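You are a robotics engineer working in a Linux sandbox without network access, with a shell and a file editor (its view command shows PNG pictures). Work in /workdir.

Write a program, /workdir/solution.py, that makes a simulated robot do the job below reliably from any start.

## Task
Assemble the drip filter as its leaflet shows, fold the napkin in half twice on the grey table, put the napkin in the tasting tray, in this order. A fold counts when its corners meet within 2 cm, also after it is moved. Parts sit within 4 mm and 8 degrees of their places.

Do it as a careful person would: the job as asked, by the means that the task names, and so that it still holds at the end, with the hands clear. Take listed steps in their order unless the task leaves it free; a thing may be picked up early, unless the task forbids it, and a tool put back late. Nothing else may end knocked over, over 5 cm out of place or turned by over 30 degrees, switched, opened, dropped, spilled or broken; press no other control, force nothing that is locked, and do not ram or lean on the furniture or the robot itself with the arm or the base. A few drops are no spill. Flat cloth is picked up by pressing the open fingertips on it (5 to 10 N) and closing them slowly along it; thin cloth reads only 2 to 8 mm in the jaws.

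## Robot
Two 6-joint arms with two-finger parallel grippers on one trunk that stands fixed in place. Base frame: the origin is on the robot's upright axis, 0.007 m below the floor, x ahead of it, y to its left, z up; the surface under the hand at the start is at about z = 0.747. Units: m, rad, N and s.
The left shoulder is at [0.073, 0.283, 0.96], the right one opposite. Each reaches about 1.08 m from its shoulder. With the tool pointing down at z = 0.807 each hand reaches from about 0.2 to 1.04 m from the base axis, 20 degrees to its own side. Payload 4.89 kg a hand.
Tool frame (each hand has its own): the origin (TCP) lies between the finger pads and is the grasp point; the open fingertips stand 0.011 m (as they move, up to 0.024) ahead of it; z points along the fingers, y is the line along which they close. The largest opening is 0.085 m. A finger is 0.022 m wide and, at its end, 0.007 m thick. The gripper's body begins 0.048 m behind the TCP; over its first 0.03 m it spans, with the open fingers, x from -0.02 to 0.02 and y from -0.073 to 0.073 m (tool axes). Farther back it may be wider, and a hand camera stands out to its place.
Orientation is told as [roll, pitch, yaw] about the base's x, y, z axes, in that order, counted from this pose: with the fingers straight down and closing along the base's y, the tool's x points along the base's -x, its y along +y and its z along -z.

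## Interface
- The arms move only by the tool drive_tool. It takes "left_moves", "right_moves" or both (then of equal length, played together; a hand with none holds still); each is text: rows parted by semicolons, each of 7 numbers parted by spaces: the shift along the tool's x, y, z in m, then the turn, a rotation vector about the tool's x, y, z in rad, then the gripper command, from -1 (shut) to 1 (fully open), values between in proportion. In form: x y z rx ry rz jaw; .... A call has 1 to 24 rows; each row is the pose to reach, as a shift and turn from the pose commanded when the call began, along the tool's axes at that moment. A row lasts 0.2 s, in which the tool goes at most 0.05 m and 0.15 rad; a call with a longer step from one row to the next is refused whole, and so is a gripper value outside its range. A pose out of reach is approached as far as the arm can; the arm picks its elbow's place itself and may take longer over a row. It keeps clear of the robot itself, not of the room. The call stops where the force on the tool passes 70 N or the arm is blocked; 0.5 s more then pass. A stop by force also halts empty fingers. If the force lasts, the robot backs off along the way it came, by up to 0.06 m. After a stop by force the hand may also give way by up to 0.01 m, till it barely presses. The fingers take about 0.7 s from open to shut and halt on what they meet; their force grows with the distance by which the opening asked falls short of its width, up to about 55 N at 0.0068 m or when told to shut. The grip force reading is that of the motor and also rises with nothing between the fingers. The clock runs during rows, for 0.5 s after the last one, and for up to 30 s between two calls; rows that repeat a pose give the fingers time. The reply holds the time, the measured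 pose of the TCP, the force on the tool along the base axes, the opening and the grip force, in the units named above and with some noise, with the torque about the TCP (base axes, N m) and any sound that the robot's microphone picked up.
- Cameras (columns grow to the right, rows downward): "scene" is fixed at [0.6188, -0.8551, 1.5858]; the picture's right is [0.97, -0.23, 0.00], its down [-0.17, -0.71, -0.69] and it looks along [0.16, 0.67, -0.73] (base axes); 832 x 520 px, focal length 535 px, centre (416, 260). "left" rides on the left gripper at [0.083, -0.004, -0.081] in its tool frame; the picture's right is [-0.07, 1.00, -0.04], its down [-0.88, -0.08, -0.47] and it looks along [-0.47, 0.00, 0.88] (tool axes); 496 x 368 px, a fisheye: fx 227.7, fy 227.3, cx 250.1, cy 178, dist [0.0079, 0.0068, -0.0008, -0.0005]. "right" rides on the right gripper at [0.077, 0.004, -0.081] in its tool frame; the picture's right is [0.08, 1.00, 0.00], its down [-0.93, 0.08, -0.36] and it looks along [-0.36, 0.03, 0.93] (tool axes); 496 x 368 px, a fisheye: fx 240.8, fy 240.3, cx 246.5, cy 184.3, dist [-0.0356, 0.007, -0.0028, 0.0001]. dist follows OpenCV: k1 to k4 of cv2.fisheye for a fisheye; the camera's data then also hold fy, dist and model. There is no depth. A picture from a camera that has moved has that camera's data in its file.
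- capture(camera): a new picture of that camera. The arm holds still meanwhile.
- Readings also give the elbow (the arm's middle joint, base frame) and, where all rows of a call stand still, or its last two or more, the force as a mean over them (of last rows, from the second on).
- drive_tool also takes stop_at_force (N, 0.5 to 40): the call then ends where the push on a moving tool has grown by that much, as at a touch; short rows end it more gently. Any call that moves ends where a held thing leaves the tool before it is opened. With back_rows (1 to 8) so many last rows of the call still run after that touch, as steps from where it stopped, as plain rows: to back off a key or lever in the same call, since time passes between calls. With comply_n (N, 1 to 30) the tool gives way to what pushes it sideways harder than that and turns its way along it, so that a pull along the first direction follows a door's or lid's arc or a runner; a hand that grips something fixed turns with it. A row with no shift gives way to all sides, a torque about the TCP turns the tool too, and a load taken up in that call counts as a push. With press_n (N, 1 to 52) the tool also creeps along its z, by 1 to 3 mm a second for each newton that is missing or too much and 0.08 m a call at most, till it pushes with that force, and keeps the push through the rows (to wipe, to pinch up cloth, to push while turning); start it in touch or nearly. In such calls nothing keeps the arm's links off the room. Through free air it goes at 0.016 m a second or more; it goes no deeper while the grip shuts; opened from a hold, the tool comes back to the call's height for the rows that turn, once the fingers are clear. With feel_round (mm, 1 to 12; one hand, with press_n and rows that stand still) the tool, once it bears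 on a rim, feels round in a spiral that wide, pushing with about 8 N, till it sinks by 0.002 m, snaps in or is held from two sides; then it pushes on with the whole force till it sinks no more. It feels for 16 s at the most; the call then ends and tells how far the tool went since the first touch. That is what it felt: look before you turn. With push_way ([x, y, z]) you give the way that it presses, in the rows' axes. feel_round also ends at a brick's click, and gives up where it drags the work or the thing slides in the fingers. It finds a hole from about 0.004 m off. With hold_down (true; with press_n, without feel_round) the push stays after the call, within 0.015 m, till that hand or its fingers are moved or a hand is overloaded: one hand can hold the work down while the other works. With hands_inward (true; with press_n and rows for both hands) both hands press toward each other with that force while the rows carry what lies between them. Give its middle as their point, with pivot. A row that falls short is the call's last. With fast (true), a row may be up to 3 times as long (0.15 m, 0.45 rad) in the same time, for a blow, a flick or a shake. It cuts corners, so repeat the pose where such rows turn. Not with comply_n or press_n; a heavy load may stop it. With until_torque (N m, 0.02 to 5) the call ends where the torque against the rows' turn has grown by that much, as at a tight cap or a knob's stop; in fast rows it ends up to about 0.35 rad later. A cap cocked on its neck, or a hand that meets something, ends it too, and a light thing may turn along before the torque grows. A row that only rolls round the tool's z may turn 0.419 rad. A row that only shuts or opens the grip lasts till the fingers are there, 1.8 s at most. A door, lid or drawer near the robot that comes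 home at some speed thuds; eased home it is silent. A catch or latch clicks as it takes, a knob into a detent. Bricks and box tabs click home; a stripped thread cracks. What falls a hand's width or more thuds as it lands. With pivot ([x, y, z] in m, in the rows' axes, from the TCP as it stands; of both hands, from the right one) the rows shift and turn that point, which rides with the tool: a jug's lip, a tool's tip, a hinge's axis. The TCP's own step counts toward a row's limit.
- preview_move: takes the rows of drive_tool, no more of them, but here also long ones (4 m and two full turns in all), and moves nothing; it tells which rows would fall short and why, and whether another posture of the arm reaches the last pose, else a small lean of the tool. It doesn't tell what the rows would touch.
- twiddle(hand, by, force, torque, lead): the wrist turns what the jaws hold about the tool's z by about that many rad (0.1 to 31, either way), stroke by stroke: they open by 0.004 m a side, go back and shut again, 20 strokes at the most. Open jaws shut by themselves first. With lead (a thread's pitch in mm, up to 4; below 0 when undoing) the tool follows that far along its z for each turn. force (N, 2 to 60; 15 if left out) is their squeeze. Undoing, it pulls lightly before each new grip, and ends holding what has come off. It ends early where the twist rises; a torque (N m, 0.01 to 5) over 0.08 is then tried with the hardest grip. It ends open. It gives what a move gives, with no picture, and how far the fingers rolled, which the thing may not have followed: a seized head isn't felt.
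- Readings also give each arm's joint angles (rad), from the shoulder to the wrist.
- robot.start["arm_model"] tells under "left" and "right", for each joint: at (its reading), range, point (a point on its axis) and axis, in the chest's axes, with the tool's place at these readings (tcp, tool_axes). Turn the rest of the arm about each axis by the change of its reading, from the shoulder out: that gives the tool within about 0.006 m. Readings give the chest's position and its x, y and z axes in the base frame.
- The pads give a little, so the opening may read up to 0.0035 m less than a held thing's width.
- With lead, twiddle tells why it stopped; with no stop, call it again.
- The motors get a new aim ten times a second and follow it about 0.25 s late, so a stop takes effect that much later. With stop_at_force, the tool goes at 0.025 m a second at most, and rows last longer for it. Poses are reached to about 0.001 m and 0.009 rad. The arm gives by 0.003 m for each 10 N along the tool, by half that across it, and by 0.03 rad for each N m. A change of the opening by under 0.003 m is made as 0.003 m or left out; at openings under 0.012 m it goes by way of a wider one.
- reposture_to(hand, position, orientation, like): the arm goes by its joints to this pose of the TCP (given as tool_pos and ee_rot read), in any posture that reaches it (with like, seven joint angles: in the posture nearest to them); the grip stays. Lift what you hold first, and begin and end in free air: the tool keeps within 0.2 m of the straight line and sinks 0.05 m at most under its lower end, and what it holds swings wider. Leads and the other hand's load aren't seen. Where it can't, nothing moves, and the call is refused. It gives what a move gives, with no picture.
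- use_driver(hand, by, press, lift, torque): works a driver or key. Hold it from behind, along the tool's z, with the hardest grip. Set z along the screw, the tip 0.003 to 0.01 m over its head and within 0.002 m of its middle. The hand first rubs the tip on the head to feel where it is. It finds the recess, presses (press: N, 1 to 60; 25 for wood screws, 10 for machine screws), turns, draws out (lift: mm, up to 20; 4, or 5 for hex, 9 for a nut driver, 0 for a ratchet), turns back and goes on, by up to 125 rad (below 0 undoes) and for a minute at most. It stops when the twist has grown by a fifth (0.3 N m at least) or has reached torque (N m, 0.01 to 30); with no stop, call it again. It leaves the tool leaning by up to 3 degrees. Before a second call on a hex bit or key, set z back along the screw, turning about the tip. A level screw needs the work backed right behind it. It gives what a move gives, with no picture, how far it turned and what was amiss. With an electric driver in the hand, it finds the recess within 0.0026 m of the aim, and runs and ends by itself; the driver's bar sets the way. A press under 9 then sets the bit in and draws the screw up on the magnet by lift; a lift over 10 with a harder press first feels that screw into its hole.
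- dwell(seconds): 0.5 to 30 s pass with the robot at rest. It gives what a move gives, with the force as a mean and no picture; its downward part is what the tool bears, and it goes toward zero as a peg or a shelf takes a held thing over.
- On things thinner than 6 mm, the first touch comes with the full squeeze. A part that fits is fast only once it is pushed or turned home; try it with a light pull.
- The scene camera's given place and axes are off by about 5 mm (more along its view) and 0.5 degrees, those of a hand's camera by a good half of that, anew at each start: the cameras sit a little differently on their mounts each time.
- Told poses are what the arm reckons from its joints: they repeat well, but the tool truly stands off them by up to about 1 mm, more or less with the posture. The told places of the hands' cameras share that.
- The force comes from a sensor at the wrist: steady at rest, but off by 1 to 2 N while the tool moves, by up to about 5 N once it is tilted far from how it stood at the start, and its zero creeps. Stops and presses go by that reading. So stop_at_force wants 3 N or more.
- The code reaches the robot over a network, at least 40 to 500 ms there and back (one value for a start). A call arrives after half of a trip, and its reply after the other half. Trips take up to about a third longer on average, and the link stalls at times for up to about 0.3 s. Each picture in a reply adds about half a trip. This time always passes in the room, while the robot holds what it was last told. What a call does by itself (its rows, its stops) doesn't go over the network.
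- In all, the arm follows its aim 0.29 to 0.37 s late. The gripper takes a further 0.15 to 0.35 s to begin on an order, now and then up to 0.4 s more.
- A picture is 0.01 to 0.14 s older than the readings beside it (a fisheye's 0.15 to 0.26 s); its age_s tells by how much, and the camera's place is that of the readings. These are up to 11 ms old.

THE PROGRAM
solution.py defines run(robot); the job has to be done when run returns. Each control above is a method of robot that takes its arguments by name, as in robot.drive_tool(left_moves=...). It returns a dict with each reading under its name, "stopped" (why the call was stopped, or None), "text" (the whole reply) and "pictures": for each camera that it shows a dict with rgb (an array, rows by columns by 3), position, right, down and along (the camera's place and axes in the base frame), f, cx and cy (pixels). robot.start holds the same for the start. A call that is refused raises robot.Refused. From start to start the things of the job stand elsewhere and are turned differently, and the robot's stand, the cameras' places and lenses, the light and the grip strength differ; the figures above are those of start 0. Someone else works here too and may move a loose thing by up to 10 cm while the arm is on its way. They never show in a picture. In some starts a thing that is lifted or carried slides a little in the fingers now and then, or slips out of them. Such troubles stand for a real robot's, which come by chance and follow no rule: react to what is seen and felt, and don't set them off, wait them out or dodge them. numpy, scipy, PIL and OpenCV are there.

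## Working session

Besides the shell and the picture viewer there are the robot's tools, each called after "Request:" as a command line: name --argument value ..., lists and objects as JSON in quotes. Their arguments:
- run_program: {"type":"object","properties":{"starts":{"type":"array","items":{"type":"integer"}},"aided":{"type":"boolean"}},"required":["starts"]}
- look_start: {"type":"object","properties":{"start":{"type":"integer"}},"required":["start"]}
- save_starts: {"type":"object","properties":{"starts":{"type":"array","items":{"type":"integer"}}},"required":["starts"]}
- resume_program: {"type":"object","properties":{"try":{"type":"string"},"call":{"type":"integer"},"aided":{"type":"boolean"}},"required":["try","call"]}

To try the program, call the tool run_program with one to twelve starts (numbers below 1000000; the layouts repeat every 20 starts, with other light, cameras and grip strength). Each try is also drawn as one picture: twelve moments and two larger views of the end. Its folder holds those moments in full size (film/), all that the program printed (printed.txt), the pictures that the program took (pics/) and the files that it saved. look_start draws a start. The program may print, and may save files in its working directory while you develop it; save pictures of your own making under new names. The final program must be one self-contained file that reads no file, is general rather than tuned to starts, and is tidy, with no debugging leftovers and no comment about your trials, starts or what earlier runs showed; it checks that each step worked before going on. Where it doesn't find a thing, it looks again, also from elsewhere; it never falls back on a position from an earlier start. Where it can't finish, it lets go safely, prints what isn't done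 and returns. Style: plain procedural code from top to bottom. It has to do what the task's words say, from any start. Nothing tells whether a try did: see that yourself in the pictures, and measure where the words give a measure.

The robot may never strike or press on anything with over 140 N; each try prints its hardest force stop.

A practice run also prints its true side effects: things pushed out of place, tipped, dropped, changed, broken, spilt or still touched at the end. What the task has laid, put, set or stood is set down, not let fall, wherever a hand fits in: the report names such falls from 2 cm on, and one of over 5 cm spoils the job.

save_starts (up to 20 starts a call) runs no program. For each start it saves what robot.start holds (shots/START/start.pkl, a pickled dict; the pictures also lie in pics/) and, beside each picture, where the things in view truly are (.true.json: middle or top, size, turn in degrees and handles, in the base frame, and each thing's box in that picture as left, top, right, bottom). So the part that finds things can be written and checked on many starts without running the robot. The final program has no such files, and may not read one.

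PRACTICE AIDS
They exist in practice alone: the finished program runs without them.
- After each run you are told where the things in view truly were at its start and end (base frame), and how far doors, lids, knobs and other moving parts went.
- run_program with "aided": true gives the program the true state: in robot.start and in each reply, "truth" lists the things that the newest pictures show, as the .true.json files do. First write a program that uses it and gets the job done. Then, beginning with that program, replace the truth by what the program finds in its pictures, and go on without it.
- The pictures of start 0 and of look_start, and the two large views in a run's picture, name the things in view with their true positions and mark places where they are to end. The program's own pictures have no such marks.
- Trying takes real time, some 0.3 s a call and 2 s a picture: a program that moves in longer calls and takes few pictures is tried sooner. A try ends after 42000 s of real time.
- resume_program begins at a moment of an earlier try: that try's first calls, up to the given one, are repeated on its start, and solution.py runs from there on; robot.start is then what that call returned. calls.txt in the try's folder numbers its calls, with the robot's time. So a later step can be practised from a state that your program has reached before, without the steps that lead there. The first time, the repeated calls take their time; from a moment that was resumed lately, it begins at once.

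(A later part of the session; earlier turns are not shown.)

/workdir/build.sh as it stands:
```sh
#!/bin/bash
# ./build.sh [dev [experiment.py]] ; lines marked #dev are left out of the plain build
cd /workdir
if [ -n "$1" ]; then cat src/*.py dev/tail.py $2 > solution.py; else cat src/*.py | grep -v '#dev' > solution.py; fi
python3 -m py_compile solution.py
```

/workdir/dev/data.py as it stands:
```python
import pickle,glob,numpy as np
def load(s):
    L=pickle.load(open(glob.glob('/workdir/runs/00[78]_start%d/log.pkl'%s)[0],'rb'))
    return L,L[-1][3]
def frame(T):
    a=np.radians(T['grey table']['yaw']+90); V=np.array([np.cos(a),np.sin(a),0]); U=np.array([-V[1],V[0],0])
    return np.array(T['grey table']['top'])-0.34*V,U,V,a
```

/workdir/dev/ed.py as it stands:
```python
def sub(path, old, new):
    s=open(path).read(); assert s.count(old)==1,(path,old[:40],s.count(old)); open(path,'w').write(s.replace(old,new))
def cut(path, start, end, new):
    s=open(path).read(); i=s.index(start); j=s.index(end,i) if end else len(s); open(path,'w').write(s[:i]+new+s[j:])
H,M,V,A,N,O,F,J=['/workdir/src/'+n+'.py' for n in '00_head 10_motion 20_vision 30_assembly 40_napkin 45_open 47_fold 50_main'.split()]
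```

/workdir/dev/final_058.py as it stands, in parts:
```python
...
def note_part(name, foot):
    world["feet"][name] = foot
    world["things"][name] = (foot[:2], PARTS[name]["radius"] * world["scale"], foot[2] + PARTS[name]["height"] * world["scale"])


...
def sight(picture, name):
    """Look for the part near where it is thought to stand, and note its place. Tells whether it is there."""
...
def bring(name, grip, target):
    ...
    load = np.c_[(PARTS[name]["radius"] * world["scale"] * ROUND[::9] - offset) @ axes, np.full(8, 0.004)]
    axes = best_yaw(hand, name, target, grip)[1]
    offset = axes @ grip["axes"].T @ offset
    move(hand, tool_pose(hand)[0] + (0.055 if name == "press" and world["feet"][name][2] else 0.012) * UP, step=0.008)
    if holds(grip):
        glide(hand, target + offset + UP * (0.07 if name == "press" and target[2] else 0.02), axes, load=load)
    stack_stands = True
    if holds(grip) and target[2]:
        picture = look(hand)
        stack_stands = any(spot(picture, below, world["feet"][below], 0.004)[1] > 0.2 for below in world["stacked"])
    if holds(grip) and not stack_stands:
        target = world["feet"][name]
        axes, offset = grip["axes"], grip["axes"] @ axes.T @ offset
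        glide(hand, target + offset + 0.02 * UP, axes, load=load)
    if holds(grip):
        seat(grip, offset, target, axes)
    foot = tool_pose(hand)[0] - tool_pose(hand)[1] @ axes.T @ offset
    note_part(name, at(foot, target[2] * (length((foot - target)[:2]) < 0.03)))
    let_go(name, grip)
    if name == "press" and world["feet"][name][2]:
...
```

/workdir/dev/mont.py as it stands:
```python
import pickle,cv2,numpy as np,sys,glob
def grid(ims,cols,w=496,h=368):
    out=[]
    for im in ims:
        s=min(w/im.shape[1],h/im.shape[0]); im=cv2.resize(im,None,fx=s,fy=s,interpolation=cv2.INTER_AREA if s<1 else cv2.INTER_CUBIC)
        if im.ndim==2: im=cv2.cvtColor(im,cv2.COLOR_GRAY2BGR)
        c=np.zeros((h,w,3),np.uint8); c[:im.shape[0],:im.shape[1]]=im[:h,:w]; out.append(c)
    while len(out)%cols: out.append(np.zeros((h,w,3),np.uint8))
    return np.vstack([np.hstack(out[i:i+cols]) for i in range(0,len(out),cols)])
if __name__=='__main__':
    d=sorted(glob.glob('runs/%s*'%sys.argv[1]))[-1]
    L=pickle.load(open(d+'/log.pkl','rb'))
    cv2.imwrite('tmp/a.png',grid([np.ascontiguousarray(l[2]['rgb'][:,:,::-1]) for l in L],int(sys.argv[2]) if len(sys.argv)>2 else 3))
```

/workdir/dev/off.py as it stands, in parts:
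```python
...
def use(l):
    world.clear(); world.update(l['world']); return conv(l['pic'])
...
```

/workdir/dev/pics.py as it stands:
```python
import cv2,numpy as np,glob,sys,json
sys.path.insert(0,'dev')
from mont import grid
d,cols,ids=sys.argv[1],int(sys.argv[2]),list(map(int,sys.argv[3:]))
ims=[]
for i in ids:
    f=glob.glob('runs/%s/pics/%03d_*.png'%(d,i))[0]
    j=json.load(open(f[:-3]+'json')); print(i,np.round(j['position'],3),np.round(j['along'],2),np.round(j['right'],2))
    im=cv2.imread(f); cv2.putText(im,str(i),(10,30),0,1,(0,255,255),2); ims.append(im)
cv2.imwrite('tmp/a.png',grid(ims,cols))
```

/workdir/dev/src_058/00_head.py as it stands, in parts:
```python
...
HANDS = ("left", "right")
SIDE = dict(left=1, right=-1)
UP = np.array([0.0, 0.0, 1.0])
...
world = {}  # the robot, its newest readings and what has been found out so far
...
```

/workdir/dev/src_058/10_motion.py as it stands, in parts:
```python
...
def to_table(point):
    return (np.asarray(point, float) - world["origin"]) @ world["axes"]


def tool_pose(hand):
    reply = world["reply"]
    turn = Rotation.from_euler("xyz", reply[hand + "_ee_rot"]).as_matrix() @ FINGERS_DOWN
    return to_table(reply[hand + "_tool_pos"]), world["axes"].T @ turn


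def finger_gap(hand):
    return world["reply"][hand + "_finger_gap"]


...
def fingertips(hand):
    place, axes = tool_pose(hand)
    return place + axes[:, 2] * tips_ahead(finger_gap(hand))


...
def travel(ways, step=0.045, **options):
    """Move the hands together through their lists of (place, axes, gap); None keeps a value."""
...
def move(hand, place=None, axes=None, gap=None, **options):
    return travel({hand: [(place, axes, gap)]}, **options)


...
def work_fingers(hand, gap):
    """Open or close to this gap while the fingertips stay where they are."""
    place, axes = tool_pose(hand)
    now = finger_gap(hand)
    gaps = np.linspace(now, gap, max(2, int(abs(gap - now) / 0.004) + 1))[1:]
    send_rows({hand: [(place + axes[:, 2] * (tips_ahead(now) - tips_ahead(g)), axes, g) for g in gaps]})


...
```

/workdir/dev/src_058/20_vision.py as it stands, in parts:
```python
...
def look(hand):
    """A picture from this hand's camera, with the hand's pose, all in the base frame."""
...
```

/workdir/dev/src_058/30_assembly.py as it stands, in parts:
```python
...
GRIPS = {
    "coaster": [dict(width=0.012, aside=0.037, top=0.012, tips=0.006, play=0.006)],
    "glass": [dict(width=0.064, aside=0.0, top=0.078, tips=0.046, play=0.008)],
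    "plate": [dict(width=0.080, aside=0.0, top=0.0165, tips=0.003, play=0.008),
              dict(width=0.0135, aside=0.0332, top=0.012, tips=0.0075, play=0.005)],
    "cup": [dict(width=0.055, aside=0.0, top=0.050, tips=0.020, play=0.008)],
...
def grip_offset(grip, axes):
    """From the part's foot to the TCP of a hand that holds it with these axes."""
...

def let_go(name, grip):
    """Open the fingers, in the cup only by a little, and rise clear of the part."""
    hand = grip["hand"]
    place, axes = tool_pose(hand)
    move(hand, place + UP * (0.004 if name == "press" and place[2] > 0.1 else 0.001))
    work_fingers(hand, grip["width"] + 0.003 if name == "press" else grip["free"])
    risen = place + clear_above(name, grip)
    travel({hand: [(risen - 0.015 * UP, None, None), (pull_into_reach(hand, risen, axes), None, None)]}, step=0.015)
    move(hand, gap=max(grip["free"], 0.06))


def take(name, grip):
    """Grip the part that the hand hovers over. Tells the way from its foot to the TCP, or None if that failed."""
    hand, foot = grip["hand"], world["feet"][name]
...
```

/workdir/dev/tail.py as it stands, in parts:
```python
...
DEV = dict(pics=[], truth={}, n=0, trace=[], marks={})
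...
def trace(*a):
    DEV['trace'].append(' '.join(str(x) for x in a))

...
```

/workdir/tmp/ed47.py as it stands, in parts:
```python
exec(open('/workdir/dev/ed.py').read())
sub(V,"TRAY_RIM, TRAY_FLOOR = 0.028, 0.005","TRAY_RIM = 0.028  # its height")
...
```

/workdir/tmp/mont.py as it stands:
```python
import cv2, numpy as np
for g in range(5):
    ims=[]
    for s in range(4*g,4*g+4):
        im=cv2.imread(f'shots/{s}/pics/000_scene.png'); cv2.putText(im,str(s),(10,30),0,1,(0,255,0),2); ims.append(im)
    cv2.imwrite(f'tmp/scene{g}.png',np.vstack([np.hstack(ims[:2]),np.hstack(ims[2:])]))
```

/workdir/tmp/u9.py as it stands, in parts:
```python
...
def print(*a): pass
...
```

View /workdir/runs/058_start221/film.png

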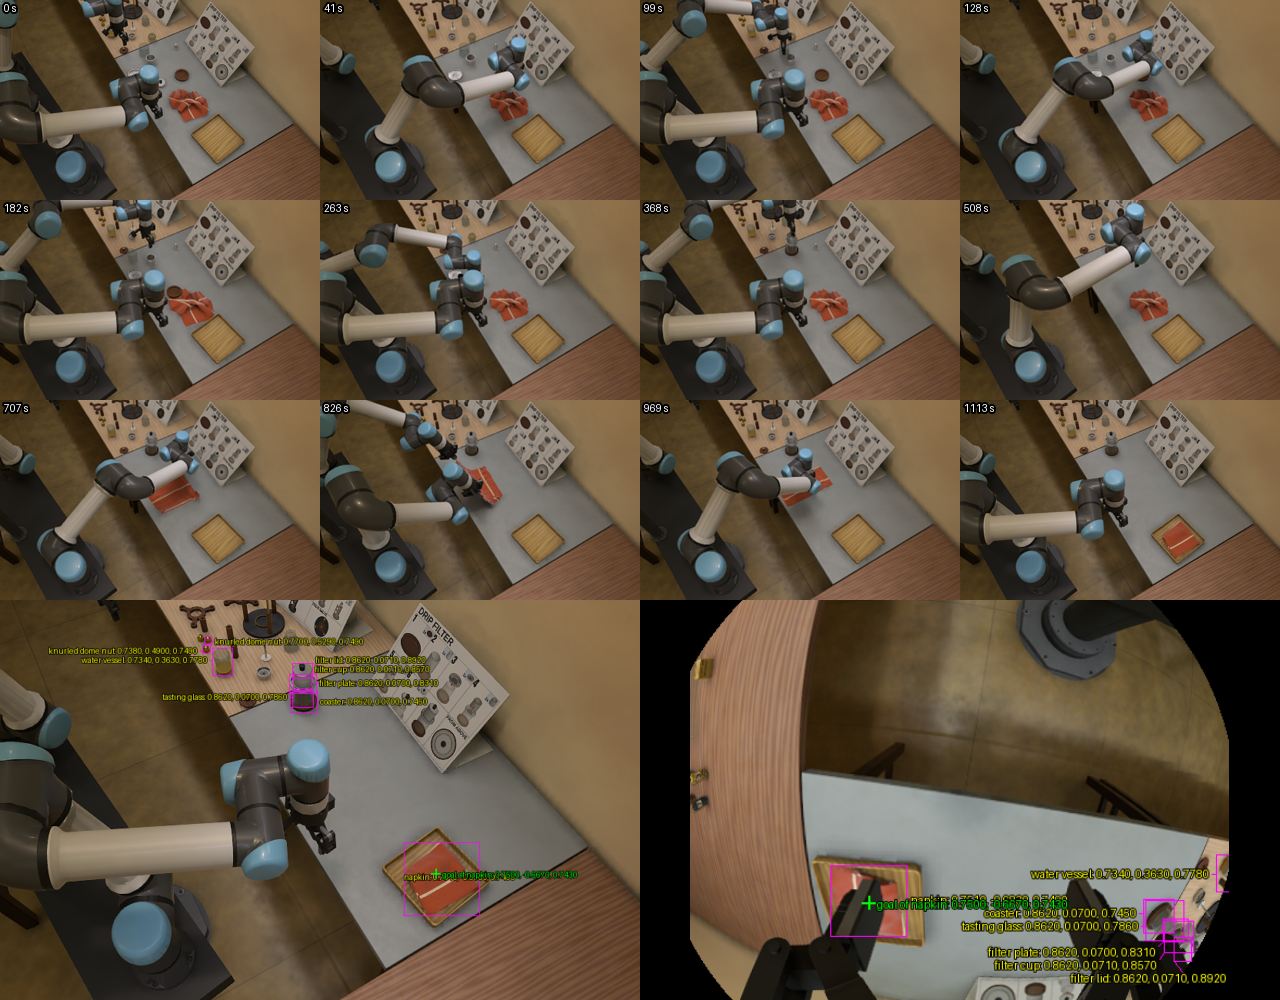

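```bash
cd /workdir && sed -n 44,70p runs/058_start221/calls.txt | tr '\n' ';'; python3 dev/pics.py 058_start221 3 68 77 88 90 93 95 113 121 132
```

```text
44 107.9 s drive_tool;45 110.5 s drive_tool;46 111.6 s drive_tool;47 113.3 s drive_tool;48 115.1 s drive_tool;49 116.2 s drive_tool;50 116.3 s capture;51 121.1 s drive_tool;52 126.0 s drive_tool;53 126.2 s capture;54 127.9 s drive_tool;55 129.3 s drive_tool;56 132.6 s drive_tool;57 133.6 s drive_tool;58 135.7 s drive_tool;59 137.2 s drive_tool;60 137.4 s capture;61 138.7 s drive_tool;62 143.5 s drive_tool;63 144.5 s drive_tool;64 146.9 s drive_tool;65 148.0 s drive_tool;66 149.8 s drive_tool;67 151.2 s drive_tool;68 152.7 s drive_tool;69 152.9 s capture;70 156.0 s drive_tool;68 [ 0.805 -0.242  0.881] [ 0.37  0.04 -0.93] [-0.23  0.97 -0.05]
77 [ 0.795 -0.203  0.849] [ 0.36  0.04 -0.93] [-0.23  0.97 -0.05]
88 [ 0.553 -0.228  0.88 ] [ 0.36  0.07 -0.93] [-0.3   0.95 -0.05]
90 [ 0.732 -0.356  0.987] [ 0.36 -0.1  -0.93] [ 0.16  0.99 -0.05]
93 [ 0.871 -0.254  0.987] [ 0.13  0.35 -0.93] [-0.97  0.23 -0.05]
95 [ 0.905 -0.142  1.008] [-0.06  0.07 -1.  ] [-0.38 -0.93 -0.04]
113 [ 0.682 -0.258  0.88 ] [ 0.32 -0.19 -0.93] [ 0.41  0.91 -0.05]
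121 [ 0.701 -0.221  0.849] [ 0.32 -0.19 -0.93] [ 0.41  0.91 -0.05]
132 [ 0.551 -0.227  0.881] [ 0.36  0.07 -0.93] [-0.3   0.95 -0.05]
```

View /workdir/tmp/a.png

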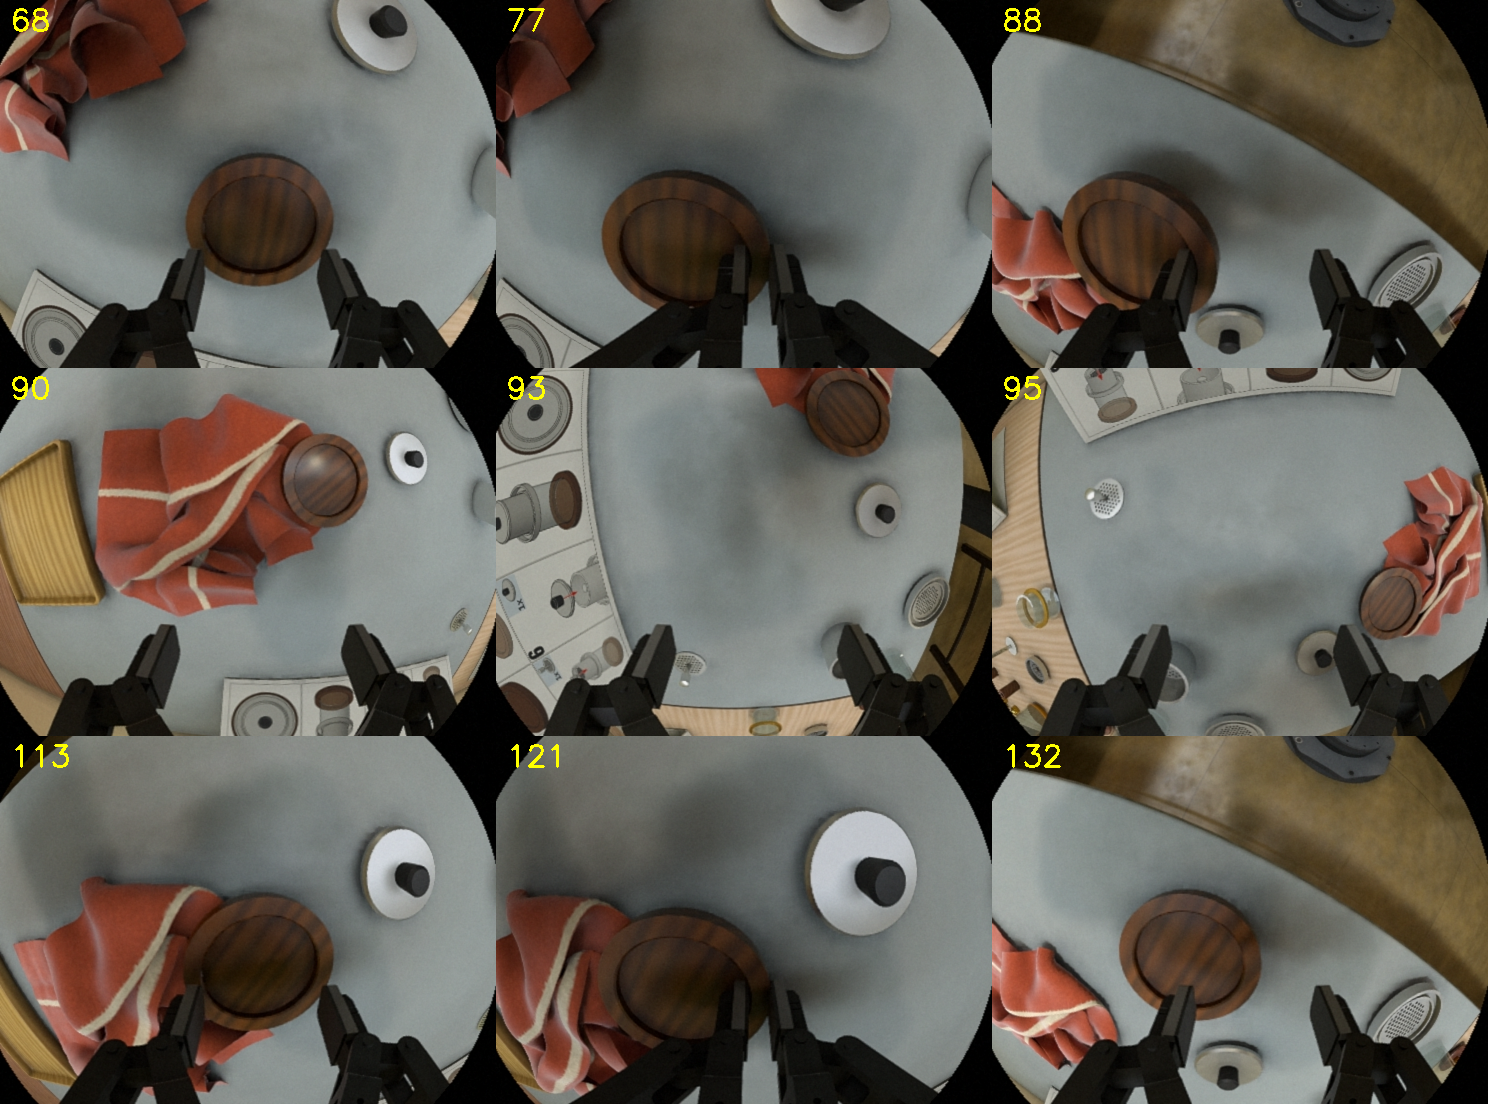

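```bash
cd /workdir; cat dev/e20.py; cat dev/tail.py
```

```text
def experiment(robot):
    resume(robot, '048_start208', pic=18)
    GRIPS["plate"][1] = dict(width=0.0135, aside=0.0332, top=0.012, tips=0.008, play=0.005)
    for i in range(5):
        print("aside", put_aside("plate"), true_foot("plate"), world["feet"]["plate"])
        target = at(world["site"], PARTS["plate"]["foot"] * world["scale"]) + ((0, 0, 0), (0, 0.0025, 0), (0, -0.0025, 0), (0.0025, 0, 0), (0, 0, 0))[i]
        print("stack", bring("plate", stacking_grip("plate"), target), true_foot("plate"), world["feet"]["plate"], true_foot("glass"))


# ================================================================ dev tail
import pickle as _pk, time as _time, traceback as _tb, sys as _sys, copy as _copy, builtins as _bi
DEV = dict(pics=[], truth={}, n=0, trace=[], marks={})
FULL = {'coaster': 'coaster', 'glass': 'tasting glass', 'plate': 'filter plate', 'cup': 'filter cup', 'press': 'filter press', 'lid': 'filter lid'}
np.set_printoptions(precision=4, suppress=True, linewidth=200)

def trace(*a):
    DEV['trace'].append(' '.join(str(x) for x in a))

def print(*a):
    trace('  #', *a)
    if isinstance(a[0], str) and a[0].startswith('Giving'):
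        _bi.print(*a)

def _stack(n=3):
    f, out = _sys._getframe(2), []
    while f and f.f_code.co_name != 'run':
        if f.f_code.co_name not in ('send_rows', 'travel', 'move', 'call'):
            out.append(f.f_code.co_name + (':' + f.f_locals['name'] if isinstance(f.f_locals.get('name'), str) and len(out) < 2 else ''))
        f = f.f_back
    return '<'.join(out[:n])

def _state():
    return _copy.deepcopy({k: v for k, v in world.items() if k not in ('robot', 'reply') and not k.startswith('pic')})

class _Proxy:
    def __init__(self, robot):
        self.r, self.start, self.Refused = robot, robot.start, robot.Refused
        self.take(robot.start)
    def take(self, r):
        tr = r.get('truth') or []
        for t in (tr['things'] if isinstance(tr, dict) else tr):
            DEV['truth'][t['name']] = dict(t, call=DEV['n'])
    def __getattr__(self, m):
        def call(**kw):
            r = getattr(self.r, m)(**kw)
            DEV['n'] += 1
            self.take(r)
            if m == 'capture':
                trace(DEV['n'], 'pic', len(DEV['pics']), kw['camera'], _stack())
            else:
                hs = [h for h in HANDS if h + '_moves' in kw] or HANDS
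                snd = [l for l in r['text'].split('\n') if 'sound' in l.lower() or 'heard' in l.lower() or 'felt' in l.lower() or 'first touch' in l.lower()]
                trace(DEV['n'], '%.0fs' % r['time'], _stack(), *['%s %s g%.4f F%s' % (h[0].upper(), to_table(r[h + '_tool_pos']), r[h + '_finger_gap'], r[h + '_wrist_force']) for h in hs], 'C%s' % np.round(corners() * 1000).astype(int).tolist() if 'serve_napkin0' in DEV['marks'] and 'napkin' in DEV['truth'] else '', r['stopped'] or '', *snd)
            return r
        return call

_look = look
def look(hand):
    p = _look(hand)
    DEV['pics'].append(dict(pic={k: v for k, v in p.items() if k != 'log'}, where=_stack(5), truth=dict(DEV['truth']), world=_state(), call=DEV['n']))
    return p

def mark(tag):
    DEV['marks'][tag] = (DEV['n'], _state(), dict(DEV['truth']))
    trace('MARK', tag, DEV['n'], np.round(corners() * 1000).astype(int).tolist() if 'napkin' in DEV['truth'] and DEV['truth']['napkin']['call'] > 0 else '')

def _marked(fn):
    def wrapped(*a, **k):
        mark(fn.__name__ + str(sum(t.startswith(fn.__name__) for t in DEV['marks'])))
        return fn(*a, **k)
    return wrapped

for _n in ('assemble', 'serve_napkin', 'lay_out', 'fold_over', 'put_in_tray'):
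    if _n in globals():
        globals()[_n] = _marked(globals()[_n])

_run = run
def run(robot):
    t0 = _time.process_time()
    try:
        globals().get('experiment', _run)(_Proxy(robot))
    except Exception:
        trace(_tb.format_exc())
        _bi.print(_tb.format_exc().strip().split("\n")[-1])
    mark('end')
    trace('cpu %.0f' % (_time.process_time() - t0))
    open('trace.txt', 'w').write('\n'.join(DEV['trace']) + '\n')
    _pk.dump(DEV['pics'], open('log.pkl', 'wb'))
    _pk.dump(DEV['marks'], open('marks.pkl', 'wb'))

def resume(robot, folder, mark=None, pic=None):
    world.clear()
    if mark:
        DEV['n'], state, DEV['truth'] = _pk.load(open('/workdir/runs/%s/marks.pkl' % folder, 'rb'))[mark]
    else:
        l = _pk.load(open('/workdir/runs/%s/log.pkl' % folder, 'rb'))[pic]
        DEV['n'], state, DEV['truth'] = l['call'], l['world'], l['truth']
    world.update(state, robot=robot)
    world['reply'] = robot.dwell(seconds=0.5)

def true_foot(name):
    t = DEV['truth'][FULL[name]]
    return to_table(t['centre']) - UP * t['size'][2] / 2, t['tilt']

def corners():
    return to_table(DEV['truth']['napkin']['own_corners'])

def snap(tag, camera='scene', zoom=False, quiet=False):
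    p = world['robot'].capture(camera=camera)['pictures'][camera]
    im = np.ascontiguousarray(p['rgb'][:, :, ::-1])
    if camera == 'scene':
        c = (world['origin'] + world['axes'] @ (0.15, -0.62, 0.05) - p['position']) @ np.stack([p['right'], p['down'], p['along']], 1)
        u, v = (c[:2] / c[2] * p['f'] + (p['cx'], p['cy'])).astype(int)
        im = cv2.resize(im[max(v - 120, 0):v + 120, max(u - 160, 0):u + 160], None, fx=1.55, fy=1.55, interpolation=cv2.INTER_CUBIC)
    if zoom:
        im = cv2.resize(im[120:300, 130:370], None, fx=2, fy=2, interpolation=cv2.INTER_CUBIC)
    cv2.putText(im, '%d %s' % (DEV['n'], tag), (5, 15), 0, .5, (0, 255, 255))
    DEV['snaps'] = DEV.get('snaps', 0) + 1
    cv2.imwrite('snap%02d.png' % DEV['snaps'], im)
    if 'napkin' in DEV['truth'] and not quiet:
        print(tag, DEV['n'], np.round(corners() * 1000).astype(int).tolist(), DEV['truth']['napkin']['lies_open'], 'top %.0f' % (1000 * (DEV['truth']['napkin']['top_z'] - world['origin'][2])))
```

```bash
cd /workdir && cat > dev/e22.py <<'EOF'

def bare(robot, z):
    start = robot.start
    world.clear()
    world.update(robot=robot, reply=start, origin=np.array([0, 0, z]), axes=np.eye(3), scale=1.07, wood=0.22,
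                 jaws={hand: start[hand + "_finger_gap"] for hand in HANDS},
                 shoulders={hand: np.array([0.06, 0.42 * SIDE[hand], 0.96]) for hand in HANDS},
                 mounts={hand: np.zeros(6) for hand in HANDS}, things={}, feet={}, stacked=[], missed=[], pinched=[], refolds=0,
                 leaflet=(np.array([2.42, 0.0]), np.array([1.0, 0.0])), tray=(np.zeros(2), 0.0, 0.0))

def tell(tag):
    t = DEV['truth']['coaster']
    print(tag, 'tips', fingertips('right'), 'coaster', np.array(t['centre']) - world['origin'], t.get('tilt'), t['size'], 'grip', world['reply']['right_grip_force'], 'tq', world['reply']['right_ft_torque'])

def experiment(robot):
    bare(robot, 0.738)
    print(robot.start['stopped'], robot.start['right_wrist_force'], finger_gap('right'), tool_pose('right'))
    world['jaws']['right'] = 0.012 * 1.07 - 0.0065
    look('right'); tell('down')
    place, axes = tool_pose('right')
    move('right', place + 0.001 * UP); tell('up1')
    work_fingers('right', 0.024 * 1.07); tell('open')
    look('right')
    move('right', place + 0.03 * UP, step=0.015); tell('risen')
    look('right')
EOF
./build.sh dev dev/e22.py
```

```text
(no output)
```

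Request:
resume_program --try "058_start221" --call 64 --aided true

```text
start 221: the program ran to its end; ended at 152 s after 6 calls; force stops 0; side effects: phin coaster is still touched; picture: runs/059_start221/film.png
truly, at the start (base frame, m): coaster middle [0.883, -0.217, 0.745], turned 8.0 degrees; tasting glass middle [0.803, 0.074, 0.78], turned 91.0 degrees; filter plate middle [0.649, -0.033, 0.747], turned 79.0 degrees; filter cup middle [0.793, -0.008, 0.765], turned 93.0 degrees; filter press middle [1.009, -0.011, 0.759], turned 173.0 degrees; filter lid middle [0.739, -0.179, 0.753], turned 1.0 degrees; napkin middle [0.768, -0.386, 0.752], its own corners [[0.743, -0.342, 0.738], [0.806, -0.292, 0.746], [0.874, -0.362, 0.738], [0.673, -0.476, 0.738]], 33% lying open; grey table top [0.897, -0.352, 0.738], turned -99.0 degrees; tasting tray top [0.75, -0.667, 0.742], turned -92.0 degrees; tower lid middle [0.715, 0.188, 0.752], turned -91.0 degrees; drip spreader middle [0.831, 0.258, 0.747], turned -149.0 degrees; coffee cylinder middle [0.924, 0.145, 0.767], turned -127.0 degrees; water vessel middle [0.734, 0.363, 0.778], turned -95.0 degrees; ceramic filter middle [0.886, 0.321, 0.772], turned -150.0 degrees; tower pillar middle [0.805, 0.399, 0.766], turned -91.0 degrees; tasting tray middle [0.75, -0.667, 0.751], turned -92.0 degrees
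truly, at the end (base frame, m): coaster middle [0.642, -0.244, 0.774], turned 9.0 degrees; tasting glass middle [0.711, 0.078, 0.78], turned 100.0 degrees; filter plate middle [0.649, -0.033, 0.747], turned 79.0 degrees; filter cup middle [0.793, -0.008, 0.765], turned 93.0 degrees; filter press middle [1.009, -0.011, 0.759], turned 173.0 degrees; filter lid middle [0.739, -0.179, 0.753], turned 1.0 degrees; napkin middle [0.768, -0.386, 0.752], its own corners [[0.743, -0.342, 0.738], [0.806, -0.292, 0.746], [0.874, -0.362, 0.738], [0.673, -0.476, 0.738]], 33% lying open; grey table top [0.897, -0.352, 0.738], turned -99.0 degrees; tasting tray top [0.75, -0.667, 0.742], turned -92.0 degrees; tower lid middle [0.715, 0.188, 0.752], turned -91.0 degrees; water vessel middle [0.734, 0.363, 0.778], turned -95.0 degrees; knurled dome nut middle [0.738, 0.49, 0.749], turned -96.0 degrees; knurled dome nut middle [0.77, 0.529, 0.749], turned -114.0 degrees
```

```bash
cd /workdir && cp dev/final_058.py solution.py; cat runs/059_*/trace.txt | cut -c1-260
```

```text
  # stopped in row 8 (right hand): the force on the tool changed by as much as was asked; the commanded pose now lies on the row's line, as far along as the tool got [-0.5, 0.2, 0.2] 0.012 (array([ 0.6299, -0.1976,  0.0317]), array([[-0.9526, -0.3041,  0.    ]
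       [-0.3041,  0.9526,  0.    ],
       [ 0.    ,  0.    , -1.    ]]))
1 pic 0 right look<look<experiment
  # down tips [ 0.6299 -0.1976  0.0072] coaster [ 0.641 -0.237  0.007] 0 [0.092, 0.092, 0.014] grip 43.8 tq [-0.01, -0.05, 0.03]
2 148s experiment R [ 0.6294 -0.1969  0.0332] g0.0120 F[0.2, 0.5, 0.0]  
  # up1 tips [ 0.6294 -0.1969  0.0087] coaster [ 0.641 -0.236  0.008] 0 [0.092, 0.092, 0.014] grip 43.2 tq [-0.06, 0.03, 0.02]
3 150s work_fingers<experiment R [ 0.6295 -0.197   0.0329] g0.0260 F[0.2, 0.1, -0.3]  
  # open tips [ 0.6294 -0.197   0.009 ] coaster [ 0.642 -0.243  0.008] 1 [0.092, 0.092, 0.014] grip 0.1 tq [-0.01, 0.02, 0.01]
4 pic 1 right look<look<experiment
5 152s experiment R [ 0.6297 -0.1979  0.0615] g0.0260 F[-0.4, 0.7, 0.2]  
  # risen tips [ 0.6296 -0.1979  0.0376] coaster [ 0.642 -0.244  0.036] 2 [0.092, 0.092, 0.014] grip 0.1 tq [-0.09, -0.05, 0.01]
6 pic 2 right look<look<experiment
MARK end 6 [[743, -342, 0], [806, -292, 8], [874, -362, 0], [673, -476, 0]]
cpu 0
```

```bash
cd /workdir && python3 - <<'EOF'
import glob,re,collections
n=collections.Counter()
for f in sorted(glob.glob('runs/0[3-5]*/trace.txt')):
    L=open(f).read().split('\n')
    for i,l in enumerate(L):
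        m=re.match(r'  # (\w+) seen ([\d.]+) ([-\d.]+)',l)
        if m and 'let_go' in L[i-2]:
            n[m[1]]+=1
            if (float(m[3])<(0.2 if m[1]=='glass' else 0.35) or float(m[2])>4):
                print(f[5:17],l,'SLIP' if any('left the tool' in x for x in L[i-12:i]) else '')
print(n)
EOF
python3 - <<'EOF'
s=open('/workdir/dev/e22.py').read()
s+='''    move('right', gap=0.06); tell('wide')
    look('right')
    move('right', place + 0.004 * UP, step=0.015); tell('lowered')
    here, axes = tool_pose('right')
    pivot = fingertips('right') - axes[:, 1] * 0.03
    for angle in (0.1, 0.2, 0.3):
        R = Rotation.from_rotvec(angle * np.cross(UP, -axes[:, 1])).as_matrix()
        move('right', pivot + R @ (here - pivot), R @ axes, step=0.003); tell('tilt %.1f' % angle)
    look('right')
    move('right', here + 0.03 * UP, axes, step=0.01); tell('risen again')
    look('right')
'''
open('/workdir/dev/e23.py','w').write(s)
EOF
./build.sh dev dev/e23.py
```

```text
036_start40/   # lid seen 8.2 0.09 SLIP
037_start43/   # plate seen 7.5 0.77 SLIP
037_start50/   # cup seen 13.6 0.13 
040_start51/   # glass seen 4.1 0.51 
040_start55/   # glass seen 4.4 0.32 
040_start56/   # plate seen 4.9 0.82 
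040_start60/   # plate seen 4.2 0.77 
040_start62/   # coaster seen 17.0 0.19 SLIP
040_start70/   # coaster seen 16.5 0.42 SLIP
041_start62/   # coaster seen 18.3 0.07 SLIP
041_start72/   # lid seen 6.4 0.18 SLIP
041_start74/   # lid seen 17.0 0.11 
041_start76/   # coaster seen 12.2 0.06 
042_start77/   # coaster seen 4.5 0.90 
042_start81/   # coaster seen 17.8 0.24 SLIP
043_start88/   # plate seen 14.2 0.18 SLIP
043_start90/   # plate seen 14.6 0.45 SLIP
044_start103   # press seen 12.3 0.08 SLIP
044_start105   # plate seen 11.7 0.06 SLIP
044_start110   # glass seen 15.6 0.04 SLIP
044_start110   # plate seen 6.0 0.78 
044_start110   # plate seen 9.5 0.64 SLIP
044_start110   # plate seen 17.3 0.19 SLIP
044_start111   # lid seen 10.9 0.07 SLIP
045_start118   # glass seen 10.6 0.07 SLIP
048_start210   # plate seen 5.1 0.77 
048_start210   # plate seen 13.7 0.04 SLIP
053_start111   # glass seen 13.0 0.29 
053_start88/   # coaster seen 15.6 0.02 SLIP
053_start90/   # plate seen 4.2 0.81 
054_start130   # plate seen 10.8 0.68 
054_start134   # glass seen 16.2 0.12 SLIP
054_start134   # coaster seen 14.3 0.07 SLIP
054_start135   # coaster seen 17.3 0.17 SLIP
054_start135   # press seen 3.8 0.15 SLIP
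055_start208   # plate seen 5.6 0.65 
056_start136   # coaster seen 14.4 0.03 SLIP
056_start137   # press seen 5.6 0.73 SLIP
056_start139   # plate seen 14.6 0.04 SLIP
057_start147   # glass seen 9.0 0.39 
Counter({'glass': 222, 'cup': 204, 'plate': 189, 'coaster': 181, 'lid': 139, 'press': 35})
```

Request:
resume_program --try "058_start221" --call 64 --aided true

```text
start 221: the program ran to its end; ended at 161 s after 15 calls; force stops 0; side effects: none; picture: runs/060_start221/film.png
truly, at the start (base frame, m): coaster middle [0.883, -0.217, 0.745], turned 8.0 degrees; tasting glass middle [0.803, 0.074, 0.78], turned 91.0 degrees; filter plate middle [0.649, -0.033, 0.747], turned 79.0 degrees; filter cup middle [0.793, -0.008, 0.765], turned 93.0 degrees; filter press middle [1.009, -0.011, 0.759], turned 173.0 degrees; filter lid middle [0.739, -0.179, 0.753], turned 1.0 degrees; napkin middle [0.768, -0.386, 0.752], its own corners [[0.743, -0.342, 0.738], [0.806, -0.292, 0.746], [0.874, -0.362, 0.738], [0.673, -0.476, 0.738]], 33% lying open; grey table top [0.897, -0.352, 0.738], turned -99.0 degrees; tasting tray top [0.75, -0.667, 0.742], turned -92.0 degrees; tower lid middle [0.715, 0.188, 0.752], turned -91.0 degrees; drip spreader middle [0.831, 0.258, 0.747], turned -149.0 degrees; coffee cylinder middle [0.924, 0.145, 0.767], turned -127.0 degrees; water vessel middle [0.734, 0.363, 0.778], turned -95.0 degrees; ceramic filter middle [0.886, 0.321, 0.772], turned -150.0 degrees; tower pillar middle [0.805, 0.399, 0.766], turned -91.0 degrees; tasting tray middle [0.75, -0.667, 0.751], turned -92.0 degrees
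truly, at the end (base frame, m): coaster middle [0.648, -0.259, 0.745], turned 8.0 degrees; tasting glass middle [0.711, 0.078, 0.78], turned 100.0 degrees; filter plate middle [0.649, -0.033, 0.747], turned 79.0 degrees; filter cup middle [0.793, -0.008, 0.765], turned 93.0 degrees; filter press middle [1.009, -0.011, 0.759], turned 173.0 degrees; filter lid middle [0.739, -0.179, 0.753], turned 1.0 degrees; napkin middle [0.768, -0.386, 0.752], its own corners [[0.743, -0.342, 0.738], [0.806, -0.292, 0.746], [0.874, -0.362, 0.738], [0.673, -0.476, 0.738]], 33% lying open; grey table top [0.897, -0.352, 0.738], turned -99.0 degrees; tasting tray top [0.75, -0.667, 0.742], turned -92.0 degrees; tower lid middle [0.715, 0.188, 0.752], turned -91.0 degrees; water vessel middle [0.734, 0.363, 0.778], turned -95.0 degrees; knurled dome nut middle [0.738, 0.49, 0.749], turned -96.0 degrees; knurled dome nut middle [0.77, 0.529, 0.749], turned -114.0 degrees
```

```bash
cd /workdir && cp dev/final_058.py solution.py; cat runs/060_*/trace.txt | cut -c1-220 | tail -24
```

```text
  # up1 tips [ 0.6296 -0.1971  0.0087] coaster [ 0.641 -0.236  0.008] 0 [0.092, 0.092, 0.014] grip 43.2 tq [-0.01, -0.01, 0.01]
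3 150s work_fingers<experiment R [ 0.6297 -0.1972  0.0329] g0.0260 F[0.1, 0.0, -0.4]  
  # open tips [ 0.6296 -0.1972  0.009 ] coaster [ 0.642 -0.243  0.008] 1 [0.092, 0.092, 0.014] grip 0.1 tq [0.02, 0.0, 0.01]
4 pic 1 right look<look<experiment
5 152s experiment R [ 0.6297 -0.1974  0.0608] g0.0260 F[-0.2, 0.6, -0.1]  
  # risen tips [ 0.6296 -0.1974  0.0369] coaster [ 0.642 -0.243  0.036] 2 [0.092, 0.092, 0.014] grip 0.0 tq [-0.07, -0.03, 0.01]
6 pic 2 right look<look<experiment
7 154s experiment R [ 0.6298 -0.1973  0.0609] g0.0601 F[0.3, 0.6, 0.0]  
  # wide tips [ 0.6298 -0.1973  0.0422] coaster [ 0.647 -0.26   0.041] 2 [0.092, 0.092, 0.014] grip 0.0 tq [-0.08, 0.04, 0.02]
8 pic 3 right look<look<experiment
9 155s experiment R [ 0.6305 -0.198   0.0364] g0.0601 F[0.0, 0.0, 0.4]  
  # lowered tips [ 0.6304 -0.198   0.0177] coaster [ 0.648 -0.26   0.016] 2 [0.092, 0.092, 0.014] grip 0.0 tq [0.03, -0.01, 0.04]
10 156s experiment R [ 0.6306 -0.1998  0.0392] g0.0601 F[-0.2, 0.6, 0.4]  
  # tilt 0.1 tips [ 0.63   -0.1979  0.0206] coaster [ 0.648 -0.26   0.013] 8 [0.092, 0.092, 0.014] grip 0.0 tq [-0.08, -0.01, 0.02]
11 158s experiment R [ 0.6322 -0.2015  0.0417] g0.0601 F[-0.1, 0.9, 1.8]  
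  # tilt 0.2 tips [ 0.6309 -0.198   0.0234] coaster [ 0.648 -0.259  0.007] 0 [0.092, 0.092, 0.014] grip 0.0 tq [-0.17, -0.05, 0.03]
12 159s experiment R [ 0.6326 -0.2055  0.0446] g0.0601 F[0.1, 0.2, 2.0]  
  # tilt 0.3 tips [ 0.631  -0.2002  0.0267] coaster [ 0.648 -0.259  0.007] 0 [0.092, 0.092, 0.014] grip 0.1 tq [-0.12, -0.02, 0.04]
13 pic 4 right look<look<experiment
14 161s experiment R [ 0.6297 -0.1975  0.0665] g0.0601 F[-0.3, 0.2, 0.5]  
  # risen again tips [ 0.6296 -0.1975  0.0478] coaster [ 0.648 -0.259  0.007] 0 [0.092, 0.092, 0.014] grip 0.1 tq [-0.02, -0.04, 0.03]
15 pic 5 right look<look<experiment
MARK end 15 [[743, -342, 0], [806, -292, 8], [874, -362, 0], [673, -476, 0]]
cpu 0
```

```bash
cd /workdir && cat > tmp/e.py <<'EOF'
exec(open('dev/ed.py').read())
sub(A,'''def let_go(name, grip):''','''def shed(name, grip, place):
    """If a part whose rim was let go at this place has come up on the inner finger, lower it again and lever it off."""
    hand = grip["hand"]
    (risen, axes), gap = tool_pose(hand), finger_gap(hand)
    inward = -np.sign(grip["aside"]) * axes[:, 1]
    foot = risen - grip_offset(dict(grip, width=gap), axes) + inward * (gap - grip["width"]) / 2
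    tilt = Rotation.from_rotvec(0.25 * np.cross(UP, inward)).as_matrix()
    for _ in range(3):
        if spot(look(hand), name, foot, 0.006)[1] < 0.35:
            return
        print("CLINGS")  #dev
        travel({hand: [(None, None, grip["free"]), (place + 0.008 * UP, None, None), (None, tilt @ axes, None),
                       (risen, axes, None), (None, None, gap)]}, step=0.004)


def let_go(name, grip):''')
sub(A,'''    move(hand, gap=max(grip["free"], 0.06))

''','''    move(hand, gap=max(grip["free"], 0.06))
    if grip["aside"]:
        shed(name, grip, place)

''')
s=open('dev/e22.py').read()
s=s[:s.index("    place, axes = tool_pose('right')")]+'''    grip = {k: v * 1.07 for k, v in GRIPS['coaster'][0].items()}
    grip.update(hand='right', free=0.024 * 1.07, lean=0)
    global spot
    _spot = spot
    def spot(*a):
        r = _spot(*a); print('spot', a[2], r); return r
    let_go('coaster', grip); tell('after')
'''
open('dev/e24.py','w').write(s)
EOF
python3 tmp/e.py && ./build.sh dev dev/e24.py; cat dev/off.py
```

```text
# offline loader: exec's src/*.py into this namespace and converts logged pictures
import glob,sys,pickle,time
sys.path.insert(0,'/workdir/dev')
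for _f in sorted(glob.glob('/workdir/src/*.py')): exec(compile(open(_f).read(),_f,'exec'))
from mont import grid as montage
import data
FULL={'coaster':'coaster','glass':'tasting glass','plate':'filter plate','cup':'filter cup','press':'filter press','lid':'filter lid'}
def conv(p):
    p=dict(p); p.setdefault('tool',p.get('R')); p['log']=np.log(p['rgb'].astype(np.float32)+8); return p
def fresh(z):
    world.clear(); world.update(origin=np.array([0,0,z]),axes=np.eye(3),mounts={h:np.zeros(6) for h in HANDS},things={},shoulders={'left':np.array([.06,.42,.96]),'right':np.array([.06,-.42,.96])})
def logged(run):
    return pickle.load(open(sorted(glob.glob('/workdir/runs/%s*'%run))[-1]+'/log.pkl','rb'))
def use(l):
    world.clear(); world.update(l['world']); return conv(l['pic'])
def draw(p,sh,cs,truth=None,tag=''):
    g=sh['grid']; v,seen=plan_view(p,g)
    im=np.uint8(np.clip(np.exp(v)-8,0,255)*(0.5+0.5*seen[...,None]))[...,::-1].copy()
    im[...,0]=np.maximum(im[...,0],np.uint8(np.clip(sh['stripes']/.25,0,1)*255))
    k=sh['step']/0.0013*max(1,0.5/(g.shape[0]*sh['step'])); im=cv2.resize(im[::-1,::-1],None,fx=k,fy=k)
    px=lambda q:tuple(int(x) for x in ((g[-1,-1,:2]-q[:2])/sh['step']*k+k/2)[::-1])
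    if sh['cloth'].any():
        for q in outline(sh)[::4]: cv2.circle(im,px(q),0,(0,0,0))
    for c in cs:
        for w in c['ways']: cv2.line(im,px(c['tip']),px(c['tip']+.025*w),(0,255,255))
        cv2.putText(im,'%.2f'%c['own'],px(c['tip']),0,.45,(255,255,255))
    if truth and 'napkin' in truth:
        for q in to_table(truth['napkin']['own_corners']): cv2.circle(im,px(q),3,(0,255,0))
    cv2.putText(im,tag,(3,12),0,.5,(0,255,255)); return im
```

Request:
resume_program --try "058_start221" --call 64 --aided true

```text
start 221: the program ran to its end; ended at 160 s after 8 calls; force stops 0; side effects: none; picture: runs/061_start221/film.png
truly, at the start (base frame, m): coaster middle [0.883, -0.217, 0.745], turned 8.0 degrees; tasting glass middle [0.803, 0.074, 0.78], turned 91.0 degrees; filter plate middle [0.649, -0.033, 0.747], turned 79.0 degrees; filter cup middle [0.793, -0.008, 0.765], turned 93.0 degrees; filter press middle [1.009, -0.011, 0.759], turned 173.0 degrees; filter lid middle [0.739, -0.179, 0.753], turned 1.0 degrees; napkin middle [0.768, -0.386, 0.752], its own corners [[0.743, -0.342, 0.738], [0.806, -0.292, 0.746], [0.874, -0.362, 0.738], [0.673, -0.476, 0.738]], 33% lying open; grey table top [0.897, -0.352, 0.738], turned -99.0 degrees; tasting tray top [0.75, -0.667, 0.742], turned -92.0 degrees; tower lid middle [0.715, 0.188, 0.752], turned -91.0 degrees; drip spreader middle [0.831, 0.258, 0.747], turned -149.0 degrees; coffee cylinder middle [0.924, 0.145, 0.767], turned -127.0 degrees; water vessel middle [0.734, 0.363, 0.778], turned -95.0 degrees; ceramic filter middle [0.886, 0.321, 0.772], turned -150.0 degrees; tower pillar middle [0.805, 0.399, 0.766], turned -91.0 degrees; tasting tray middle [0.75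, -0.667, 0.751], turned -92.0 degrees
truly, at the end (base frame, m): coaster middle [0.643, -0.24, 0.745], turned 7.0 degrees; tasting glass middle [0.711, 0.078, 0.78], turned 100.0 degrees; filter plate middle [0.649, -0.033, 0.747], turned 79.0 degrees; filter cup middle [0.793, -0.008, 0.765], turned 93.0 degrees; filter press middle [1.009, -0.011, 0.759], turned 173.0 degrees; filter lid middle [0.739, -0.179, 0.753], turned 1.0 degrees; napkin middle [0.768, -0.386, 0.752], its own corners [[0.743, -0.342, 0.738], [0.806, -0.292, 0.746], [0.874, -0.362, 0.738], [0.673, -0.476, 0.738]], 33% lying open; grey table top [0.897, -0.352, 0.738], turned -99.0 degrees; tasting tray top [0.75, -0.667, 0.742], turned -92.0 degrees; tower lid middle [0.715, 0.188, 0.752], turned -91.0 degrees; water vessel middle [0.734, 0.363, 0.778], turned -95.0 degrees; knurled dome nut middle [0.738, 0.49, 0.749], turned -96.0 degrees; knurled dome nut middle [0.77, 0.529, 0.749], turned -114.0 degrees
```

```bash
cd /workdir && cp dev/final_058.py solution.py; cat runs/061_*/trace.txt | cut -c1-220 | tail -18
```

```text
  # stopped in row 8 (right hand): the force on the tool changed by as much as was asked; the commanded pose now lies on the row's line, as far along as the tool got [-0.5, 0.2, 0.2] 0.012 (array([ 0.6299, -0.1976,  0.03
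       [-0.3041,  0.9526,  0.    ],
       [ 0.    ,  0.    , -1.    ]]))
1 pic 0 right look<look<experiment
  # down tips [ 0.6299 -0.1976  0.0072] coaster [ 0.641 -0.237  0.007] 0 [0.092, 0.092, 0.014] grip 43.8 tq [-0.01, -0.05, 0.03]
2 148s let_go:coaster<experiment R [ 0.6294 -0.1969  0.0332] g0.0120 F[0.2, 0.5, 0.0]  
3 150s work_fingers<let_go:coaster<experiment R [ 0.6295 -0.197   0.0329] g0.0260 F[0.2, 0.1, -0.3]  
4 152s let_go:coaster<experiment R [ 0.6299 -0.1979  0.0637] g0.0260 F[-0.3, 0.1, -0.4]  
5 153s let_go:coaster<experiment R [ 0.63   -0.1979  0.0637] g0.0601 F[-0.1, 0.2, -0.4]  
6 pic 1 right look<look<shed
  # spot [ 0.6492 -0.2581  0.0384] (array([ 0.6443, -0.2577,  0.0384]), np.float32(0.43644914))
  # CLINGS
7 159s shed:coaster<let_go:coaster<experiment R [ 0.63   -0.1978  0.064 ] g0.0601 F[-1.1, 0.3, 0.6]  
8 pic 2 right look<look<shed
  # spot [ 0.6492 -0.2581  0.0384] (array([ 0.5893, -0.3183,  0.0384]), np.float32(-0.0))
  # after tips [ 0.63   -0.1978  0.0453] coaster [ 0.643 -0.24   0.007] 0 [0.092, 0.092, 0.014] grip 0.0 tq [-0.05, -0.16, 0.02]
MARK end 8 [[743, -342, 0], [806, -292, 8], [874, -362, 0], [673, -476, 0]]
cpu 0
```

```bash
cd /workdir && cat > tmp/cling.py <<'EOF'
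exec(open('dev/off.py').read())
res={'coaster':[], 'plate':[]}
for d in sorted(glob.glob('runs/05[3467]_*')):
    try: L=pickle.load(open(d+'/log.pkl','rb'))
    except Exception: continue
    T=open(d+'/trace.txt').read().split('\n')
    for i,l in enumerate(T):
        w=l.split()
        if len(w)>2 and w[1]=='pic' and ('let_go:coaster' in T[i-1] or 'let_go:plate' in T[i-1]):
            name='coaster' if 'let_go:coaster' in T[i-1] else 'plate'
            p=use(L[int(w[2])])
            if p['gap']>0.07: continue
            axes=world['axes'].T@p['tool']; best=0
            for s in (1,-1):
                g={k:v*world['scale'] for k,v in GRIPS[name][-1].items()}; g['aside']*=s
                foot=to_table(p['tcp'])-grip_offset(dict(g,width=p['gap']),axes)-s*axes[:,1]*(p['gap']-g['width'])/2
                best=max(best,spot(p,name,foot,0.008)[1])
            res[name].append(round(float(best),2))
for k,v in res.items(): print(k,len(v),sorted(v)[-10:])
EOF
python3 tmp/cling.py
```

```text
coaster 68 [0.15, 0.15, 0.16, 0.17, 0.17, 0.18, 0.2, 0.39, 0.4, 0.41]
plate 41 [0.11, 0.11, 0.11, 0.11, 0.12, 0.14, 0.14, 0.15, 0.15, 0.45]
```

```bash
cd /workdir && sed -i 's/                best=max(best,spot(p,name,foot,0.008)\[1\])/                sc=spot(p,name,foot,0.008); best=max(best,sc[1])\n                if sc[1]>0.25: print(d,w[2],name,s,np.round(foot,3),np.round(sc[0]-foot,4),round(sc[1],2),round(spot(p,name,foot,0.006)[1],2),np.round(axes[:,2],2),T[i+1],any("left the tool" in x for x in T[i-10:i]))/' tmp/cling.py && python3 tmp/cling.py
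```

```text
runs/056_start136 14 coaster -1 [ 0.087 -0.241  0.037] [-0.0019 -0.0094  0.    ] 0.39 0.36 [ 0. -0. -1.]   # coaster seen 0.6 0.86 False
runs/056_start139 15 plate -1 [ 0.188 -0.198  0.042] [ 0.0028 -0.0056  0.    ] 0.45 0.45 [-0.    0.01 -1.  ]   # plate seen 0.7 0.73 False
runs/057_start136 14 coaster -1 [ 0.087 -0.242  0.037] [-0.0053 -0.0027  0.    ] 0.4 0.38 [ 0. -0. -1.]   # coaster seen 0.2 0.84 False
runs/057_start156 14 coaster -1 [ 0.087 -0.24   0.037] [-0.0008 -0.0083  0.    ] 0.41 0.4 [ 0.01  0.   -1.  ]   # coaster seen 0.9 0.85 False
coaster 68 [0.15, 0.15, 0.16, 0.17, 0.17, 0.18, 0.2, 0.39, 0.4, 0.41]
plate 41 [0.11, 0.11, 0.11, 0.11, 0.12, 0.14, 0.14, 0.15, 0.15, 0.45]
```

```bash
cd /workdir && cat > tmp/e.py <<'EOF'
exec(open('dev/ed.py').read())
sub(A,'''        if spot(look(hand), name, foot, 0.006)[1] < 0.35:
            return
''','''        picture = look(hand)
        if sight(picture, name) or spot(picture, name, foot, 0.008)[1] < 0.3:
            return
''')
sub('dev/e24.py',"    global spot\n","    note_part('coaster', np.array([0.641, -0.237, 0]))\n    global spot\n")
EOF
python3 tmp/e.py && ./build.sh dev dev/e24.py
```

```text
(no output)
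```

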